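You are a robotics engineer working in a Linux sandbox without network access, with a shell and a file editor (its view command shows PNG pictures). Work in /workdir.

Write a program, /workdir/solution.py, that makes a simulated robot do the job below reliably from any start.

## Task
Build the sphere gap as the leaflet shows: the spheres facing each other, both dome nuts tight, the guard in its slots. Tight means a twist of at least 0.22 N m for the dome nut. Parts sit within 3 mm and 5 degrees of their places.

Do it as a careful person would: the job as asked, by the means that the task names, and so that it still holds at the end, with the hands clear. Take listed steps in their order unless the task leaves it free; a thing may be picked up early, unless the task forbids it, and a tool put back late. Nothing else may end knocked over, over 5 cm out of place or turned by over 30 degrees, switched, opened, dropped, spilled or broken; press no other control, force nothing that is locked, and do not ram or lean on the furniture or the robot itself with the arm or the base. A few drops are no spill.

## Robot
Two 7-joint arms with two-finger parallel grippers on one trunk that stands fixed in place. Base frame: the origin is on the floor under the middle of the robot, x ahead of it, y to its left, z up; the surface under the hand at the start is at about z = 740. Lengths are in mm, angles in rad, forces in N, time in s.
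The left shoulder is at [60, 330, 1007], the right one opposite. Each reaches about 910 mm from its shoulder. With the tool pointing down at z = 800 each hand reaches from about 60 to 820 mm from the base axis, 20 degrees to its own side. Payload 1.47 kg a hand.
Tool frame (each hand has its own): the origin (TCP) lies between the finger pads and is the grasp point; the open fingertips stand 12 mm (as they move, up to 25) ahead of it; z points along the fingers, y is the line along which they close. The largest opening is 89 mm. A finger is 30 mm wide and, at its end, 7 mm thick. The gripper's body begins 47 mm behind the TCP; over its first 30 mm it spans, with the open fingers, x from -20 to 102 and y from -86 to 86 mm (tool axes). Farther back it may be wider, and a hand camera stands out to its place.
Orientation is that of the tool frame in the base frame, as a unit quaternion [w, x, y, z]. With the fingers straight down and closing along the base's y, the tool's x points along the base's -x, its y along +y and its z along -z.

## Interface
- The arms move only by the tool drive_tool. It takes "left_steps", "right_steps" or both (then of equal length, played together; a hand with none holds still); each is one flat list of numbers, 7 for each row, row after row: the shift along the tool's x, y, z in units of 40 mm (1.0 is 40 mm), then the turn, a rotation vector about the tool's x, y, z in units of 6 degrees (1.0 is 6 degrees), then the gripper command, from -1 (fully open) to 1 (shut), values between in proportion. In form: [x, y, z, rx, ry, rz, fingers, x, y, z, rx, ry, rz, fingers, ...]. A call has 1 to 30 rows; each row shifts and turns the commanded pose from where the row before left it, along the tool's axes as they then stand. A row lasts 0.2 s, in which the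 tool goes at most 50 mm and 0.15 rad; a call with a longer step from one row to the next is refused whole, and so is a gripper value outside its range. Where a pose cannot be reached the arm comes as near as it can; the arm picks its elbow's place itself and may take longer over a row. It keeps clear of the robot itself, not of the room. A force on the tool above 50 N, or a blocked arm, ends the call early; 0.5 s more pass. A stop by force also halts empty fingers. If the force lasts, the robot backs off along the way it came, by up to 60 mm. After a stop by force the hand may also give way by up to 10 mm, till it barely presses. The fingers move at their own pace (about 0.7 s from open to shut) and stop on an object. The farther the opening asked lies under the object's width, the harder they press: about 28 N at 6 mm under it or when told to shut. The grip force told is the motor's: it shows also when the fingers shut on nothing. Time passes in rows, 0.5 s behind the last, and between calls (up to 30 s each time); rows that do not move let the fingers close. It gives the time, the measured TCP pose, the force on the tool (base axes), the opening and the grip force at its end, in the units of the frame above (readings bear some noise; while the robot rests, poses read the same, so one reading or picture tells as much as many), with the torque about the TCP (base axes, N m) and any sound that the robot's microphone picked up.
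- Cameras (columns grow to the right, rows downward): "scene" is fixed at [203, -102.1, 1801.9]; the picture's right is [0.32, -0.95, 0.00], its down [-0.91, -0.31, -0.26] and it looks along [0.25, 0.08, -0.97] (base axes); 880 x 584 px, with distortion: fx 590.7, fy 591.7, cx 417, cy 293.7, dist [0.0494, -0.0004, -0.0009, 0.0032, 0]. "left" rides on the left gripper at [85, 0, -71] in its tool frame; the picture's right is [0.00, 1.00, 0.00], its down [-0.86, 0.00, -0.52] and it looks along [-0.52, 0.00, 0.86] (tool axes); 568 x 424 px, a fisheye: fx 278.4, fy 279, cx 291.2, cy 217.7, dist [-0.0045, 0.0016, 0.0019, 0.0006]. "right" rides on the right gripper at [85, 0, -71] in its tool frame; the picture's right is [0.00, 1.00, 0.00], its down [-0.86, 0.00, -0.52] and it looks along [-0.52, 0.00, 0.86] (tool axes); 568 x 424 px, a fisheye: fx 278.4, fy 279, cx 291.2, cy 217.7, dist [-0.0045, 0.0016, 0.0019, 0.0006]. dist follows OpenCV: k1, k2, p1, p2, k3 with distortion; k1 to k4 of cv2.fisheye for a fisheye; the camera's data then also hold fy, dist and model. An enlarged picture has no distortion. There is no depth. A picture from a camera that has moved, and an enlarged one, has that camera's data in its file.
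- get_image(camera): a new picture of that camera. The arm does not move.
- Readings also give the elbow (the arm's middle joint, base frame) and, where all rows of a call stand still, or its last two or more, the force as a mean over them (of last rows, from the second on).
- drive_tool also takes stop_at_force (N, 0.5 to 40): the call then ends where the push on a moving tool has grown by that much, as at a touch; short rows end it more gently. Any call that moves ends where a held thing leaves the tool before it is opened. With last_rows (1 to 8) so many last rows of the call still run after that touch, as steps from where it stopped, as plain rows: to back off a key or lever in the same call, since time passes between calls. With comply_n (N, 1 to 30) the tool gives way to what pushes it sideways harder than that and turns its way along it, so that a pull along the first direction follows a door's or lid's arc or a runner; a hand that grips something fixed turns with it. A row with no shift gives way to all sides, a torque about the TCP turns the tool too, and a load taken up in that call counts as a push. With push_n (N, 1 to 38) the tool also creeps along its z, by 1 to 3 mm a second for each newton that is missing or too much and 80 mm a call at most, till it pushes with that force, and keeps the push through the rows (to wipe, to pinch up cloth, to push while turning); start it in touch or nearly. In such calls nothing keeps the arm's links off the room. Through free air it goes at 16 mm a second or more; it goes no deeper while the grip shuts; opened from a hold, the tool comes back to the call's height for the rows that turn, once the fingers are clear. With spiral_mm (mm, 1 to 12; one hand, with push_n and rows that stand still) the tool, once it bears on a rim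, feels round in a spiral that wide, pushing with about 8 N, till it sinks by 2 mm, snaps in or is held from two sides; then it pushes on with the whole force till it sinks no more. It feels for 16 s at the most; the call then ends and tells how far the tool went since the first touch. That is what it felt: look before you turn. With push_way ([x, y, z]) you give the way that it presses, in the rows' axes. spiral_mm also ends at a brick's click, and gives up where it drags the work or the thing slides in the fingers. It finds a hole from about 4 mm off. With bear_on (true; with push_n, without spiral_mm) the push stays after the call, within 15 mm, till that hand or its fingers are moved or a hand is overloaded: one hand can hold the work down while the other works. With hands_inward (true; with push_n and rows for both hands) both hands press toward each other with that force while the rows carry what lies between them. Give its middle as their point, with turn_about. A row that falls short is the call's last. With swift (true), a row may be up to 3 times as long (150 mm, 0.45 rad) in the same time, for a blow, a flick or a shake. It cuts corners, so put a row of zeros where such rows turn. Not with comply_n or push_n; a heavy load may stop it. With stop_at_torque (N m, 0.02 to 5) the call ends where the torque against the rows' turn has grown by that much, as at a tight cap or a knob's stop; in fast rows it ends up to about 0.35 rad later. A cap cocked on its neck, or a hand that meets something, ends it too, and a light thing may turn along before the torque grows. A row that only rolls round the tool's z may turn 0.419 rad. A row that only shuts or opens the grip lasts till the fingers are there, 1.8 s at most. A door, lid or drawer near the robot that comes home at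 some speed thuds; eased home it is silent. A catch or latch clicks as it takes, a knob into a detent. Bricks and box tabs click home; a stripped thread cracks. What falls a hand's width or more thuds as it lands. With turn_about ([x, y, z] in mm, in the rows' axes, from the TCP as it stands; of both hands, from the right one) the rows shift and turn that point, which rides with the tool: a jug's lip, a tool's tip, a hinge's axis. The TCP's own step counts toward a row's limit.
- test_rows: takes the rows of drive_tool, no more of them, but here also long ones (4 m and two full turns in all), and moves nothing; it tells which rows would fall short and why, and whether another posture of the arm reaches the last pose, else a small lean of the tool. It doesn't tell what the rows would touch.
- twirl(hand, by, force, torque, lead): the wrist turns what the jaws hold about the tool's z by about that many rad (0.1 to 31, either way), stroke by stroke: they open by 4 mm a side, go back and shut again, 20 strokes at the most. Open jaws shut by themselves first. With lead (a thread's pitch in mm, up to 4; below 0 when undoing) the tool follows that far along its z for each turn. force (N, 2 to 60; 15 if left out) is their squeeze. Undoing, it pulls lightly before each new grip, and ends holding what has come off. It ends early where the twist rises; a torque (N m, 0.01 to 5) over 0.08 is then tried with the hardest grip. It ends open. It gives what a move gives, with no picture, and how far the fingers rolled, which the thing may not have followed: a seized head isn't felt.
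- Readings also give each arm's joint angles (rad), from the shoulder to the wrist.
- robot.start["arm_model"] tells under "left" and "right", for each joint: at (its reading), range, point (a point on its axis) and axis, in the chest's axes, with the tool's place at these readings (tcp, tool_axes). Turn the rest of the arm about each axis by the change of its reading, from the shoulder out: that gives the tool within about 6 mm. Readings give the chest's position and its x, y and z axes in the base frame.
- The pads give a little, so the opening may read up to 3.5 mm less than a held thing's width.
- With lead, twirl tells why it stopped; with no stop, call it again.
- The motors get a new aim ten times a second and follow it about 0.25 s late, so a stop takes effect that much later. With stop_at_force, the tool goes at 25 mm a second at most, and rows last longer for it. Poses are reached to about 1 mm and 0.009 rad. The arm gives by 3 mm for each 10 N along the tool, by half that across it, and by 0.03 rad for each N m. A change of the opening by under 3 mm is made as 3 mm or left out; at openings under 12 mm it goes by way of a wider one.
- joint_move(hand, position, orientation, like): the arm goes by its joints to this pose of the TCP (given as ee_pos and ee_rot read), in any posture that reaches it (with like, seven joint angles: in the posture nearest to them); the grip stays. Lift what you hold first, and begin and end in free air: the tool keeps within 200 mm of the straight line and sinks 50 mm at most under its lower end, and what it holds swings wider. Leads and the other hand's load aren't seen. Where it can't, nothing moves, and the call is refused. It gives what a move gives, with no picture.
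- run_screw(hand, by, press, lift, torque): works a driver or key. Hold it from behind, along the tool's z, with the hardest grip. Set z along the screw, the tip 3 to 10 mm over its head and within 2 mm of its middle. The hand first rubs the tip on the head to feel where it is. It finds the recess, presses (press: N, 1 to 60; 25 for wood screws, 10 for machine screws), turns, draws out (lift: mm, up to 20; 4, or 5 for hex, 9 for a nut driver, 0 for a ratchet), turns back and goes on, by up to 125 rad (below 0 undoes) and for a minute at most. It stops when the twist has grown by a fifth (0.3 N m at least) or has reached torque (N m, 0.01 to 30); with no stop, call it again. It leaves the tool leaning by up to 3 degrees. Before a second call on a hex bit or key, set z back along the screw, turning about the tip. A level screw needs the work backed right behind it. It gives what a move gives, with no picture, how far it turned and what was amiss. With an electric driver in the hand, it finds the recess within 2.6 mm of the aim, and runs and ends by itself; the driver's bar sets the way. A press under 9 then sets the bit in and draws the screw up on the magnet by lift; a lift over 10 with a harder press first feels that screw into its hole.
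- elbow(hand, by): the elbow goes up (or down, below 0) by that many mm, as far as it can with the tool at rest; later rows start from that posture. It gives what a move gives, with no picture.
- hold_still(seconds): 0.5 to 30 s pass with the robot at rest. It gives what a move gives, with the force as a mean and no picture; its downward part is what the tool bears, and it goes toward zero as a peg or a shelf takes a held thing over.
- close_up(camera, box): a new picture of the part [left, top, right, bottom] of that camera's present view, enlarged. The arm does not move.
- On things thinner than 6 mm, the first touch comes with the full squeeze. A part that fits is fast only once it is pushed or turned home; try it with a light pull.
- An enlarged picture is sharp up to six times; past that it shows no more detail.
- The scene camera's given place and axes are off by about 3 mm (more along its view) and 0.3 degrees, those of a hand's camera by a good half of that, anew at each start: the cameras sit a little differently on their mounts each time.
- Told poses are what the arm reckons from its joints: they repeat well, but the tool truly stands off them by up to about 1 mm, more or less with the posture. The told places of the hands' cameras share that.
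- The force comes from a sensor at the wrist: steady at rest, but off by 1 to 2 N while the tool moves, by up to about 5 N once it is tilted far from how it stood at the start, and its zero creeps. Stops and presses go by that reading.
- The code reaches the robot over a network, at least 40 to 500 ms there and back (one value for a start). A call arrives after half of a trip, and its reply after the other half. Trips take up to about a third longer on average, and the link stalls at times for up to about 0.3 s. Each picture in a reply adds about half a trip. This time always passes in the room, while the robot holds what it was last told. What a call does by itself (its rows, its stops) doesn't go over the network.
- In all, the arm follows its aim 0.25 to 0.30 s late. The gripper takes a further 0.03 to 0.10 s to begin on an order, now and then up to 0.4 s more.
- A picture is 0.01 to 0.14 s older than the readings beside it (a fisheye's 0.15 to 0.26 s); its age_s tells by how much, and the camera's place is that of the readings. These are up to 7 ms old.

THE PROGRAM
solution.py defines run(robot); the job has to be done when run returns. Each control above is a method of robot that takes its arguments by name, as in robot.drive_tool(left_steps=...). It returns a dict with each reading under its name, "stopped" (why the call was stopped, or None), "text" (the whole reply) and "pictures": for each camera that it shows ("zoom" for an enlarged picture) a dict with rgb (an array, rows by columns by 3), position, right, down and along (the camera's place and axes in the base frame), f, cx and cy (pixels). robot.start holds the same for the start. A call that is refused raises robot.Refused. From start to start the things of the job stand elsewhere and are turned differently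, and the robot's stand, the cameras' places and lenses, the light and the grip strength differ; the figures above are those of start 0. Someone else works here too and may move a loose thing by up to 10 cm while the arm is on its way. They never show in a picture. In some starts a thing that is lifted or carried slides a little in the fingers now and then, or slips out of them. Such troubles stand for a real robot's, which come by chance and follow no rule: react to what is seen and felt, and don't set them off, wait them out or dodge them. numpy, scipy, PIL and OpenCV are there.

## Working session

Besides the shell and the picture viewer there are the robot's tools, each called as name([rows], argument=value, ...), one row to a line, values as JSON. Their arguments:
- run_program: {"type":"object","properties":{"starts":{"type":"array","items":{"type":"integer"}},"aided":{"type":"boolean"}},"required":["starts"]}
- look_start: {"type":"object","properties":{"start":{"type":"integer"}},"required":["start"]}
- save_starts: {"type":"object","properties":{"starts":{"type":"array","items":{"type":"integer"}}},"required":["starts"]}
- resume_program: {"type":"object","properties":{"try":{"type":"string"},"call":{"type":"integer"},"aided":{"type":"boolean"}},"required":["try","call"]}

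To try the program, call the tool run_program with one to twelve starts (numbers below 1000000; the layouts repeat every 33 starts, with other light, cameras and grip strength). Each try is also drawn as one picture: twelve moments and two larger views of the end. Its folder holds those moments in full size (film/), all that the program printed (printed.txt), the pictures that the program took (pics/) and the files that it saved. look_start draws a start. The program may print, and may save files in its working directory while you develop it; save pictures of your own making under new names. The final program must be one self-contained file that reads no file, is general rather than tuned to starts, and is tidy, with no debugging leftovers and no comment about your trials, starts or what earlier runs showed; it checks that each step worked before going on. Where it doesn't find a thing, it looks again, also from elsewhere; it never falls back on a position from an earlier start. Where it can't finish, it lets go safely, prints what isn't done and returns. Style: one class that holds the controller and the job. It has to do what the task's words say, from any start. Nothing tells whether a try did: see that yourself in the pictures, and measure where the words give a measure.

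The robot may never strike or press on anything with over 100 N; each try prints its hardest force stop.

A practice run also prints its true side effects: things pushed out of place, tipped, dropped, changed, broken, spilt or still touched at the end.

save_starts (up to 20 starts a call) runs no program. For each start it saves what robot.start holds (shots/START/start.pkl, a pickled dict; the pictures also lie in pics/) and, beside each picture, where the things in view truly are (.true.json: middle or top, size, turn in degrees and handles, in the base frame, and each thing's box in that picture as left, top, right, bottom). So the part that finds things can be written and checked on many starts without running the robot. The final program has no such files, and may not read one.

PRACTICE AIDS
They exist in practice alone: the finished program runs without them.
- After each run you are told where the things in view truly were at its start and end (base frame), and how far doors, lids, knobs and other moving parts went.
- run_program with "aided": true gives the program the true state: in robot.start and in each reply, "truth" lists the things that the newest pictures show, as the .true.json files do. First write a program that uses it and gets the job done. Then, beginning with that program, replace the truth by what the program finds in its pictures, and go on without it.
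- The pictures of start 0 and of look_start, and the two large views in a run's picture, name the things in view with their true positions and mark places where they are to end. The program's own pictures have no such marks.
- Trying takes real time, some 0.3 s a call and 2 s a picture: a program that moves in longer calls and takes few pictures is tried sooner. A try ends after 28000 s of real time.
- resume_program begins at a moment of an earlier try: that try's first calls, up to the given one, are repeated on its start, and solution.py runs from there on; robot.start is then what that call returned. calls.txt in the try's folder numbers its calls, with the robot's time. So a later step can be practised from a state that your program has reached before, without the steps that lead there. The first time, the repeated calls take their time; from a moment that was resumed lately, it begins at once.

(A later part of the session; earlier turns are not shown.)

run_program(starts=[416,430,434,435,436,437])

```text
start 416: the program ran to its end; ended at 685 s after 444 calls; force stops 0; side effects: none; picture: runs/051_start416/film.png
truly, at the start (base frame, mm): electrode post middle [271.0, 301.0, 802.0], turned -133.0 degrees; sphere electrode middle [316.0, 180.0, 762.0], turned 76.0 degrees; electrode post middle [534.0, 39.0, 802.0], turned 128.0 degrees; sphere electrode middle [394.0, 47.0, 766.0], turned -36.0 degrees; spark guard middle [482.0, -197.0, 824.0], turned 54.0 degrees; dome nut middle [288.0, -141.0, 752.0], turned 59.0 degrees; dome nut middle [271.0, -222.0, 752.0], turned -21.0 degrees; arrester housing middle [460.0, -370.0, 791.0], turned -90.0 degrees; electrode holder middle [434.0, 268.0, 760.0], turned -94.0 degrees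; varistor middle [340.0, -350.0, 751.0], turned -90.0 degrees; varistor middle [340.0, -420.0, 751.0], turned -90.0 degrees; varistor middle [460.0, -470.0, 751.0], turned -90.0 degrees; leaflet middle [674.0, 40.0, 873.0], turned -90.0 degrees; varistor middle [340.0, -490.0, 751.0], turned -90.0 degrees
truly, at the end (base frame, mm): electrode post middle [440.0, 115.0, 818.0], turned -91.0 degrees; sphere electrode middle [440.0, 110.0, 867.0], turned -92.0 degrees; electrode post middle [440.0, -35.0, 818.0], turned 89.0 degrees; sphere electrode middle [440.0, -30.0, 867.0], turned 88.0 degrees; spark guard middle [440.0, 41.0, 838.0], turned 90.0 degrees; dome nut middle [440.0, -35.0, 884.0], turned 62.0 degrees; dome nut middle [440.0, 115.0, 884.0], turned -23.0 degrees; varistor middle [340.0, -350.0, 751.0], turned -90.0 degrees; arrester housing middle [460.0, -370.0, 791.0], turned -90.0 degrees; varistor middle [340.0, -420.0, 751.0], turned -90.0 degrees; electrode holder middle [434.0, 268.0, 760.0], turned -94.0 degrees; varistor middle [340.0, -490.0, 751.0], turned -90.0 degrees; varistor middle [460.0, -470.0, 751.0], turned -90.0 degrees
The sphere gap is built.

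start 430: the program ran to its end; ended at 1256 s after 728 calls; force stops 0; side effects: none; picture: runs/051_start430/film.png
truly, at the start (base frame, mm): electrode post middle [611.0, 215.0, 812.0], turned -5.0 degrees; sphere electrode middle [394.0, 162.0, 761.0], turned -107.0 degrees; electrode post middle [434.0, -67.0, 802.0], turned 113.0 degrees; sphere electrode middle [638.0, -2.0, 757.0], turned 96.0 degrees; spark guard middle [542.0, -310.0, 824.0], turned 7.0 degrees; dome nut middle [635.0, -325.0, 752.0], turned 76.0 degrees; dome nut middle [423.0, -158.0, 752.0], turned -85.0 degrees; electrode holder middle [506.0, 164.0, 760.0], turned -92.0 degrees; leaflet middle [752.0, -62.0, 873.0], turned -86.0 degrees; varistor middle [440.0, -450.0, 751.0], turned -90.0 degrees; arrester housing middle [560.0, -470.0, 791.0], turned -90.0 degrees
truly, at the end (base frame, mm): electrode post middle [540.0, 15.0, 818.0], turned -91.0 degrees; sphere electrode middle [540.0, 9.0, 867.0], turned -92.0 degrees; electrode post middle [540.0, -135.0, 818.0], turned 89.0 degrees; sphere electrode middle [540.0, -132.0, 867.0], turned 88.0 degrees; spark guard middle [540.0, -60.0, 838.0], turned 90.0 degrees; dome nut middle [540.0, 15.0, 884.0], turned -73.0 degrees; dome nut middle [540.0, -135.0, 884.0], turned -84.0 degrees; varistor middle [440.0, -450.0, 751.0], turned -90.0 degrees; arrester housing middle [559.0, -473.0, 791.0], turned -91.0 degrees; varistor middle [440.0, -520.0, 751.0], turned -90.0 degrees; electrode holder middle [506.0, 164.0, 760.0], turned -91.0 degrees; varistor middle [440.0, -590.0, 751.0], turned -90.0 degrees; varistor middle [560.0, -570.0, 751.0], turned -90.0 degrees
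Trouble: the nut is not where it was.
Trouble: the right hand was stopped: stopped in row 9 (right hand): the held thing left the tool; the commanded pose is now the measured one.
Trouble: the right hand was stopped: stopped in row 3 (right hand): the held thing left the tool; the commanded pose is now the measured one.
The sphere gap is built.

start 434: the program ran to its end; ended at 804 s after 471 calls; force stops 0; side effects: none; picture: runs/051_start434/film.png
truly, at the start (base frame, mm): electrode post middle [540.0, 188.0, 802.0], turned 25.0 degrees; sphere electrode middle [535.0, 65.0, 767.0], turned 29.0 degrees; electrode post middle [327.0, 259.0, 802.0], turned -15.0 degrees; sphere electrode middle [346.0, 90.0, 757.0], turned 128.0 degrees; spark guard middle [509.0, -246.0, 824.0], turned -158.0 degrees; dome nut middle [525.0, -126.0, 752.0], turned 150.0 degrees; dome nut middle [410.0, -182.0, 752.0], turned 4.0 degrees; electrode holder middle [484.0, 262.0, 760.0], turned -85.0 degrees; arrester housing middle [510.0, -370.0, 791.0], turned -90.0 degrees; varistor middle [390.0, -350.0, 751.0], turned -90.0 degrees; varistor middle [390.0, -420.0, 751.0], turned -90.0 degrees; leaflet middle [724.0, 40.0, 873.0], turned -90.0 degrees; varistor middle [510.0, -470.0, 751.0], turned -90.0 degrees; varistor middle [390.0, -490.0, 751.0], turned -90.0 degrees
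truly, at the end (base frame, mm): electrode post middle [490.0, 115.0, 818.0], turned 90.0 degrees; sphere electrode middle [490.0, 109.0, 867.0], turned -90.0 degrees; electrode post middle [490.0, -35.0, 818.0], turned -91.0 degrees; sphere electrode middle [490.0, -30.0, 867.0], turned 89.0 degrees; spark guard middle [490.0, 40.0, 838.0], turned -90.0 degrees; dome nut middle [490.0, -35.0, 884.0], turned 140.0 degrees; dome nut middle [490.0, 115.0, 884.0], turned -5.0 degrees; varistor middle [390.0, -350.0, 751.0], turned -90.0 degrees; arrester housing middle [510.0, -370.0, 791.0], turned -90.0 degrees; varistor middle [390.0, -420.0, 751.0], turned -90.0 degrees; electrode holder middle [484.0, 262.0, 760.0], turned -85.0 degrees; varistor middle [390.0, -490.0, 751.0], turned -90.0 degrees; varistor middle [510.0, -470.0, 751.0], turned -90.0 degrees
Trouble: the nut is not where it was.
The sphere gap is built.

start 435: the program ran to its end; ended at 893 s after 591 calls; force stops 0; side effects: none; picture: runs/051_start435/film.png
truly, at the start (base frame, mm): electrode post middle [481.0, 306.0, 802.0], turned -174.0 degrees; sphere electrode middle [315.0, 102.0, 757.0], turned 0.0 degrees; electrode post middle [374.0, 184.0, 802.0], turned 155.0 degrees; sphere electrode middle [484.0, 67.0, 767.0], turned -17.0 degrees; spark guard middle [364.0, -128.0, 824.0], turned -93.0 degrees; dome nut middle [539.0, -168.0, 752.0], turned -174.0 degrees; dome nut middle [316.0, -24.0, 752.0], turned -179.0 degrees; electrode holder middle [361.0, 311.0, 760.0], turned -77.0 degrees; arrester housing middle [460.0, -320.0, 791.0], turned -90.0 degrees; varistor middle [340.0, -300.0, 751.0], turned -90.0 degrees; leaflet middle [668.0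, 113.0, 873.0], turned -90.0 degrees; varistor middle [340.0, -370.0, 751.0], turned -90.0 degrees
truly, at the end (base frame, mm): electrode post middle [440.0, 15.0, 818.0], turned -91.0 degrees; sphere electrode middle [440.0, 161.0, 867.0], turned -91.0 degrees; electrode post middle [440.0, 165.0, 818.0], turned 89.0 degrees; sphere electrode middle [440.0, 19.0, 867.0], turned 89.0 degrees; spark guard middle [440.0, 90.0, 838.0], turned 90.0 degrees; dome nut middle [440.0, 165.0, 884.0], turned -169.0 degrees; dome nut middle [440.0, 15.0, 884.0], turned 144.0 degrees; varistor middle [340.0, -300.0, 751.0], turned -90.0 degrees; arrester housing middle [460.0, -320.0, 791.0], turned -90.0 degrees; varistor middle [340.0, -370.0, 751.0], turned -90.0 degrees; electrode holder middle [360.0, 311.0, 760.0], turned -77.0 degrees; varistor middle [340.0, -440.0, 751.0], turned -90.0 degrees; varistor middle [460.0, -420.0, 751.0], turned -90.0 degrees
Trouble: the left hand was stopped: stopped in row 7 (left hand): the held thing left the tool; the commanded pose is now the measured one.
Trouble: the right hand was stopped: stopped in row 1 (right hand): the held thing left the tool; the commanded pose is now the measured one.
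Trouble: the guard is not to be made out in the fingers.
The sphere gap is built.

start 436: the program ran to its end; ended at 1042 s after 666 calls; force stops 0; side effects: none; picture: runs/051_start436/film.png
truly, at the start (base frame, mm): electrode post middle [326.0, 183.0, 802.0], turned -29.0 degrees; sphere electrode middle [347.0, 55.0, 757.0], turned -10.0 degrees; electrode post middle [399.0, -23.0, 802.0], turned 148.0 degrees; sphere electrode middle [442.0, 180.0, 757.0], turned 23.0 degrees; spark guard middle [523.0, -260.0, 824.0], turned 20.0 degrees; dome nut middle [572.0, 68.0, 752.0], turned -111.0 degrees; dome nut middle [322.0, -75.0, 752.0], turned -179.0 degrees; electrode holder middle [470.0, 272.0, 760.0], turned -90.0 degrees; arrester housing middle [510.0, -370.0, 791.0], turned -90.0 degrees; leaflet middle [718.0, 38.0, 873.0], turned -87.0 degrees; varistor middle [390.0, -350.0, 751.0], turned -90.0 degrees; varistor middle [390.0, -420.0, 751.0], turned -90.0 degrees; varistor middle [390.0, -490.0, 751.0], turned -90.0 degrees; varistor middle [510.0, -470.0, 751.0], turned -90.0 degrees
truly, at the end (base frame, mm): electrode post middle [490.0, 115.0, 818.0], turned -91.0 degrees; sphere electrode middle [490.0, 110.0, 867.0], turned -91.0 degrees; electrode post middle [490.0, -35.0, 818.0], turned 89.0 degrees; sphere electrode middle [490.0, -31.0, 867.0], turned 89.0 degrees; spark guard middle [490.0, 39.0, 838.0], turned 90.0 degrees; dome nut middle [490.0, 115.0, 884.0], turned 128.0 degrees; dome nut middle [490.0, -35.0, 884.0], turned -173.0 degrees; varistor middle [390.0, -350.0, 751.0], turned -90.0 degrees; arrester housing middle [510.0, -370.0, 791.0], turned -90.0 degrees; varistor middle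 [390.0, -420.0, 751.0], turned -90.0 degrees; electrode holder middle [470.0, 272.0, 760.0], turned -90.0 degrees; varistor middle [390.0, -490.0, 751.0], turned -90.0 degrees; varistor middle [510.0, -470.0, 751.0], turned -90.0 degrees
Trouble: the right hand was stopped: stopped in row 25 (right hand): the held thing left the tool; the commanded pose is now the measured one.
Trouble: the left hand was stopped: stopped in row 5 (left hand): the held thing left the tool; the commanded pose is now the measured one.
Trouble: the right hand was stopped: stopped in row 9 (right hand): the held thing left the tool; the commanded pose is now the measured one.
The sphere gap is built.

start 437: the program ran to its end; ended at 751 s after 469 calls; force stops 0; side effects: none; picture: runs/051_start437/film.png
truly, at the start (base frame, mm): electrode post middle [324.0, 81.0, 802.0], turned -111.0 degrees; sphere electrode middle [354.0, 194.0, 777.0], turned -90.0 degrees; electrode post middle [281.0, 196.0, 802.0], turned -60.0 degrees; sphere electrode middle [568.0, -33.0, 757.0], turned -90.0 degrees; spark guard middle [332.0, -117.0, 824.0], turned 42.0 degrees; dome nut middle [435.0, -176.0, 752.0], turned -41.0 degrees; dome nut middle [472.0, -276.0, 752.0], turned 117.0 degrees; arrester housing middle [460.0, -420.0, 791.0], turned -90.0 degrees; leaflet middle [678.0, -47.0, 873.0], turned -90.0 degrees; electrode holder middle [429.0, 199.0, 760.0], turned -90.0 degrees; varistor middle [460.0, -520.0, 751.0], turned -90.0 degrees; varistor middle [340.0, -400.0, 751.0], turned -90.0 degrees; varistor middle [340.0, -470.0, 751.0], turned -90.0 degrees; varistor middle [340.0, -540.0, 751.0], turned -90.0 degrees; leaflet middle [698.0, -670.0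, 873.0], turned -90.0 degrees
truly, at the end (base frame, mm): electrode post middle [440.0, 65.0, 818.0], turned -91.0 degrees; sphere electrode middle [439.0, 60.0, 867.0], turned -91.0 degrees; electrode post middle [440.0, -85.0, 818.0], turned -90.0 degrees; sphere electrode middle [440.0, -82.0, 867.0], turned 89.0 degrees; spark guard middle [440.0, -10.0, 838.0], turned 90.0 degrees; dome nut middle [440.0, -85.0, 884.0], turned -20.0 degrees; dome nut middle [440.0, 65.0, 884.0], turned 128.0 degrees; varistor middle [340.0, -400.0, 751.0], turned -90.0 degrees; arrester housing middle [460.0, -420.0, 791.0], turned -90.0 degrees; varistor middle [340.0, -470.0, 751.0], turned -90.0 degrees; electrode holder middle [429.0, 199.0, 760.0], turned -90.0 degrees; varistor middle [340.0, -540.0, 751.0], turned -90.0 degrees; varistor middle [460.0, -520.0, 751.0], turned -90.0 degrees
The sphere gap is built.
```

```bash
cd /workdir/runs; grep -v -e JM -e unwound -e ' roll ' -e confirm -e shut -e ' pick ' 051_start430/log.txt | cut -c1-260 | sed -n '18,200p' | sed 's/base\[[^]]*\] t0 y90; //; s/leaflet\[[^]]*\] t30 y-[0-9]*; //'
```

```text
 126  220  318  lower 0.9 [-0.3, -0.2, -2.5] stopped in row 20 
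 130  224  324  seated post#[540.7  15.3 818.1] t0 y90 ov016 d[-0.3  0.2 -0.8] r[-0.  -0.3  0.3] met 0.62 n2 
 134  232  333  glance g0.45 e0.63 e0.54 n0.65 n0.62
 134  232  340 PLAN seat left electrode[395.8 162.1 759.5] t90 y-107 -> [540.7  15.3 867.1] cost 8.6 care 1.0 w24 open 31 depth 4 tilt 14/1 yaw -107/-90
 155  268  379  sight 5.0 ov019 d[0.8 2.5 4.9] r[-1.7 -0.  -0.1] met 0.57 n2 w 23.5  
 161  273  387  sight 0.9 ov020 d[-0.1  1.1  0.2] r[ 2.7  0.  -0.1] met 0.34 n2 w 23.5  
 165  282  396  lower -0.6 [0.0, 0.5, 0.5] stopped in row 19 
 169  286  403  seated electrode#[540.9  10.3 866.9] t90 y-89 ov021 d[-0.   0.6  0.5] r[0.1 0.  0.7] met 0.68 n2 
 173  291  409  glance g0.46 e0.56 n0.67 n0.59
 173  291  416 PLAN seat right electrode[ 381.8 -279.7  757.5] t86 y-80 -> [ 540.4 -135.3  867.2] cost 2.0 care 1.0 w24 open 44 depth 9 tilt 4/1 yaw -80/90
 188  323  447  sight 4.4 ov024 d[-0.7 -5.   5.9] r[-6.4  0.   0.3] met 0.54 n2 w 23.5  
 194  328  456  sight 0.6 ov025 d[-0.7  1.8 -0.2] r[-1.1 -0.   1. ] met 0.36 n2 w 23.1  
 198  337  466  lower -0.0 [-0.8, 0.2, 0.6] stopped in row 17 
 202  340  472  seated electrode#[ 540.6 -131.1  867. ] t90 y89 ov026 d[ 0.6 -0.  -0.1] r[ 0.1 -0.1 -0.5] met 0.70 n2 
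 207  349  481  glance g0.46 n0.69 n0.61
 207  349  487 PLAN seat right nut[ 423.9 -157.8  751.9] t0 y165 -> [ 540.3 -135.3  876.2] cost 1.0 care 1.0 w33 open 53 depth 7 tilt 0/0 yaw 75/71
 234  402  548 survey post#[ 540.4 -135.4  818.2] t0 y-90; post#[540.7  15.3 818.1] t0 y90; electrode#[540.9  10.3 866.9] t90 y-89; electrode#[ 540.6 -131.1  867. ] t90 y89; holder[506.9 163.
 234  402  559 PLAN seat right nut[399.7 -69.6 751.9] t0 y120 -> [ 540.3 -135.3  876.2] cost 1.1 care 1.0 w33 open 53 depth 7 tilt 0/0 yaw 75/71
 250  438  592  sight 0.9 ov031 d[-1.  -0.2 -1.2] r[ 0. -0. -0.] met 0.54 n2 w 34.1  
 256  443  600  sight 0.7 ov032 d[-1.6  0.2  2. ] r[ 0. -0. -0.] met 0.52 n2 w 34.1  
 260  450  609  lower -0.2 [-0.7, 0.1, 0.0] stopped in row 10 
 264  454  615  seated nut#[ 540.3 -135.5  888. ] t0 y115 ov033 d[-0.5  0.2  0.1] r[0.  0.  0.1] met 0.69 n2 
 268  459  621  glance g0.46 n0.57
 328  582  770  tightened True
 330  582  772  glance g0.46 n0.63
 330  582  775 PLAN seat right nut[ 636.4 -325.2  751.9] t0 y-95 -> [540.7  15.3 876.1] cost 6.0 care 1.0 w33 open 53 depth 4 tilt 15/15 yaw 180/136
 341  606  799 STOP drive_tool stopped in row 9 (right hand): the held thing left the tool; the commanded pose is now the measured one
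 341  606  799 TROUBLE in carry_to the right hand was stopped: stopped in row 9 (right hand): the held thing left the tool; the commanded pose is now the measured one ov036 d[ 0.1  0.1 -0. ] r[0.  0.1 0. ] met 0.53 n1
 367  652  856 survey post#[ 540.4 -135.4  818.2] t0 y-90; post#[540.7  15.3 818.1] t0 y90; electrode#[540.9  10.3 866.9] t90 y-89; electrode#[ 540.6 -131.1  867. ] t90 y89; nut#[ 539.9 -135.   888.2] t0 y115; leaflet[732.4 -63.
 367  652  884 PLAN PARK right guard[ 542.4 -310.3  823.8] t0 y-173 -> [ 480.5 -300.4  740. ] cost 1.6 care 0.4 w68 open 88 depth 12 tilt 0/0 yaw -173/180
 381  692  906  sight 0.7 ov040 d[0.3 0.1 2.4] r[ 0.4 -0.2  0.1] met 0.39 n2 w 68.0  
 385  700  915  lower -0.1 [-0.5, 0.2, 0.2] stopped in row 10 
 394  710  927  glance g0.48 n0.56
 394  710  937 PLAN PARK right guard[ 481.5 -300.2  823.8] t0 y180 -> [ 460.6 -280.3  740. ] cost 1.4 care 1.0 w68 open 88 depth 12 tilt 0/0 yaw 180/180
 408  735  956  sight 1.6 ov044 d[0.6 0.3 3.8] r[ 0.2 -0.2 -0.2] met 0.38 n2 w 68.0  
 412  743  964  lower 0.8 [-0.4, -0.3, 0.3] stopped in row 9 (
 421  753  977  glance g0.50 n0.56
 421  753  980 PLAN seat right nut[ 551.1 -397.8  751.9] t0 y-85 -> [540.7  15.3 876.1] cost 5.8 care 1.0 w33 open 53 depth 4 tilt 15/15 yaw -105/-104
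 428  773  998  glance g0.50 n0.60
 428  773 1019 PLAN PARK right guard[ 460.6 -280.3  823.8] t0 y180 -> [ 580.6 -280.4  740. ] cost 2.3 care 1.0 w68 open 88 depth 12 tilt 0/0 yaw 180/180
 442  807 1040  sight 1.0 ov049 d[-0.5 -0.3  2.8] r[ 0.1 -0.  -0.3] met 0.38 n2 w 68.0  
 446  815 1048  lower -0.1 [-0.8, -0.1, 0.0] stopped in row 10 
 455  825 1061  glance g0.47 n0.61
 455  825 1067 PLAN PARK right nut[ 549.5 -395.5  753.8] t145 y115 -> [ 442.5 -351.5  759.5] cost 5.7 care 1.0 w33 open 53 depth 6 tilt 10/28 yaw -67/-81
 469  853 1095  sight 0.9 ov053 d[-0.1 -1.8  5. ] r[ 0.3  0.1 -0. ] met 0.57 n2 w 33.2  
 473  863 1106  lower -1.3 [-0.6, -0.4, -0.6] stopped in row 10 
 482  878 1124  glance g0.47 n0.59
 482  878 1126 PLAN PARK right nut[ 442.1 -341.2  755.4] t106 y100 -> [ 439.5 -346.2  752.5] cost 8.2 care 1.0 w33 open 53 depth 6 tilt 31/45 yaw -80/-99
 496  906 1156  sight 3.4 ov057 d[-0.8  0.1  4.8] r[ 0. -0.  0.] met 0.48 n2 w 33.2  
 500  913 1164  lower -6.9 [-0.5, -0.2, -0.8] None
 510  930 1184  glance g0.48 n0.63
 510  930 1186 PLAN seat right nut[ 437.5 -343.1  751.9] t0 y160 -> [540.7  15.3 876.1] cost 1.6 care 1.0 w33 open 53 depth 7 tilt 0/0 yaw 90/91
 522  950 1203 STOP drive_tool stopped in row 3 (right hand): the held thing left the tool; the commanded pose is now the measured one
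 522  950 1203 TROUBLE in carry_to the right hand was stopped: stopped in row 3 (right hand): the held thing left the tool; the commanded pose is now the measured one ov061 d[0.1 0.9 0. ] r[-0.1 -0.   0. ] met 0.52 n1
 548  993 1253 survey post#[ 540.4 -135.4  818.2] t0 y-90; post#[540.7  15.3 818.1] t0 y90; electrode#[540.9  10.3 866.9] t90 y-89; electrode#[ 540.6 -131.1  867. ] t90 y89; nut#[ 539.9 -135.   888.2] t0 y115; leaflet[732.2 -63.
 548  993 1261 PLAN seat right nut[ 444.6 -321.   751.9] t0 y-95 -> [540.7  15.3 876.1] cost 1.5 care 1.0 w33 open 53 depth 7 tilt 0/0 yaw 90/91
 564 1027 1290  sight 1.1 ov065 d[ 1.1 -0.6 -0.6] r[-0.1 -0.   0. ] met 0.40 n2 w 33.7  
 570 1033 1298  sight 2.3 ov066 d[1.1 1.7 0.9] r[-0.1 -0.  -0. ] met 0.42 n2 w 33.7  
 574 1040 1305  lower -2.3 [-1.0, -0.3, 0.4] stopped in row 11 
 578 1043 1310  seated nut#[540.7  15.4 888.1] t0 y-94 ov067 d[-0.2 -0.9  2.3] r[ 0.   0.  -0.2] met 0.61 n2 
 582 1049 1316  glance g0.48
 650 1185 1460  tightened True
 652 1185 1462  glance g0.48
 652 1185 1463 PLAN seat right guard[ 582.5 -279.9  823.8] t0 y0 -> [540.7 -60.4 754. ] cost 0.8 care 1.0 w68 open 88 depth 12 tilt 0/0 yaw -180/-90
 680 1231 1515  sight 0.9 ov070 d[0.6 0.6 2.7] r[0.2 0.  0.1] met 0.38 n2 w 68.0  
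 686 1237 1522  sight 5.3 ov071 d[ 0.1 -1.1  5. ] r[ 0.1  0.1 -0.2] met 0.60 n2 w 68.0  
 690 1245 1530  lower -0.1 [-1.3, -0.7, 0.0] stopped in row 13 
 694 1248 1536  seated guard#[540.4 -59.9 838. ] t0 y90 ov072 d[-0.4  0.4  0.3] r[-0.2 -0.1  0.2] met 0.56 n2 
 696 1256 1541 END
```

```bash
cd /workdir/runs && grep -v -e JM -e unwound -e ' roll ' -e shut 051_start435/log.txt | cut -c1-200 | tail -26; for s in 416 430 434 435 436 437; do echo -n "$s peak twist: "; grep -e 'roll 1.5' -e tightened 051_start$s/log.txt | awk '/tightened/{printf "%.2f(%s) ", m, $5; m=0; next} {s=$0; sub(/.*\] \[/,"",s); split(s,a,/[],]/); if(a[3]+0>m) m=a[3]+0} END{print ""}'; done
```

```text
 367  558  779  seated nut#[440.  164.9 888.1] t1 y-91 ov039 d[-0.  -0.6  1.6] r[-0.  -0.   0.1] met 0.64 n2 
 372  566  788  glance g0.54
 444  686  941  tightened True
 446  686  943  glance g0.55
 446  686  943 PLAN seat right guard[ 363.1 -127.8  823.8] t0 y-93 -> [439.7  89.8 754. ] cost 0.6 care 1.0 w68 open 88 depth 12 tilt 0/0 yaw -93/-90
 449  693  950  confirm 0.5 ov040 d[ 0.3 -0.3 -0.1] r[0.1 0.  0.1] met 0.48 n9 fresh 0.51 
 452  697  954  confirm 0.9 ov041 d[ 0.3 -0.8 -0. ] r[ 0.  0. -0.] met 0.57 n2 fresh 0.59 
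 456  701  957  pick True width 68.0 [-0.1, 0.2, -0.2] 
 458  703  959 TROUBLE in carry_to the right hand was stopped: stopped in row 1 (right hand): the held thing left the tool; the commanded pose is now the measured one ov042 d[ 0.1 -0.  -0. ] r[ 0.2 -0
 485  740 1012 survey base[439.7  89.8 756.6] t0 y90; post#[439.9 165.1 817.8] t0 y90; post#[439.3  14.2 818.5] t0 y-90; electrode#[440.1 161.2 866.6] t90 y-90; electrode#[439.6  19.4 867.3] t90 y89; 
 485  740 1015 PLAN PARK right guard[290.1  18.9 773. ] t90 y94 -> [299.2 -89.8 740. ] cost 11.2 care 1.0 w80 open 89 depth 12 tilt 45/45 yaw -86/-90
 488  758 1022  confirm 0.9 ov044 d[ 0.  -0.1  0.6] r[ 0.   0.3 -0.1] met 0.58 n3 fresh 0.61 
 491  762 1026  confirm 0.3 ov045 d[ 0.1 -0.1  0.1] r[ 0.1  0.1 -0. ] met 0.54 n3 fresh 0.42 
 495  766 1030  pick True width 79.6 [-0.2, 0.7, 0.1] 
 499  772 1039 TROUBLE in sight_load the guard is not to be made out in the fingers ov046 d[0.6 4.3 4.4] r[ 2.9  0.  -0.1] met 0.20 n1
 501  772 1042 TROUBLE in sight_load the guard is not to be made out in the fingers ov047 d[0.7 4.4 5. ] r[ 2.8  0.  -0. ] met 0.21 n1
 531  818 1096 survey base[439.7  89.8 756.6] t0 y90; post#[439.9 165.1 817.8] t0 y90; post#[439.3  14.2 818.5] t0 y-90; electrode#[440.1 161.2 866.6] t90 y-90; electrode#[439.6  19.4 867.3] t90 y89; 
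 531  818 1102 PLAN seat right guard[318.4 -99.1 823.8] t0 y-1 -> [439.7  89.8 754. ] cost 0.8 care 1.0 w68 open 88 depth 12 tilt 0/0 yaw -1/-90
 535  835 1110  confirm 0.9 ov049 d[ 0.8  0.  -0.2] r[0.1 0.3 0.1] met 0.52 n9 fresh 0.50 
 538  839 1114  confirm 0.9 ov050 d[ 0.9 -0.1 -0.1] r[-0.  0.  0.] met 0.53 n2 fresh 0.57 
 542  843 1118  pick True width 68.0 [-0.2, 0.5, 0.3] 
 563  870 1154  sight 5.9 ov051 d[-0.9  0.4  4.4] r[0.2 0.1 0.2] met 0.59 n2 w 68.0  
 569  874 1161  sight 1.4 ov052 d[-0.3  1.1  3.6] r[0.5 0.4 0.1] met 0.42 n2 w 68.0  
 573  881 1168  lower -0.2 [-0.1, 0.5, 0.5] stopped in row 14 
 577  884 1172  seated guard#[439.9  89.6 837.8] t0 y-90 ov053 d[-0.2 -0.6  0.2] r[-0.3 -0.   0. ] met 0.58 n2 
 580  892 1178 END
416 peak twist: 0.35(True) 0.38(True) 
430 peak twist: 0.41(True) 0.36(True) 
434 peak twist: 0.32(True) 0.38(True) 
435 peak twist: 0.34(True) 0.36(True) 
436 peak twist: 0.34(True) 0.34(True) 
437 peak twist: 0.37(True) 0.34(True) 
```

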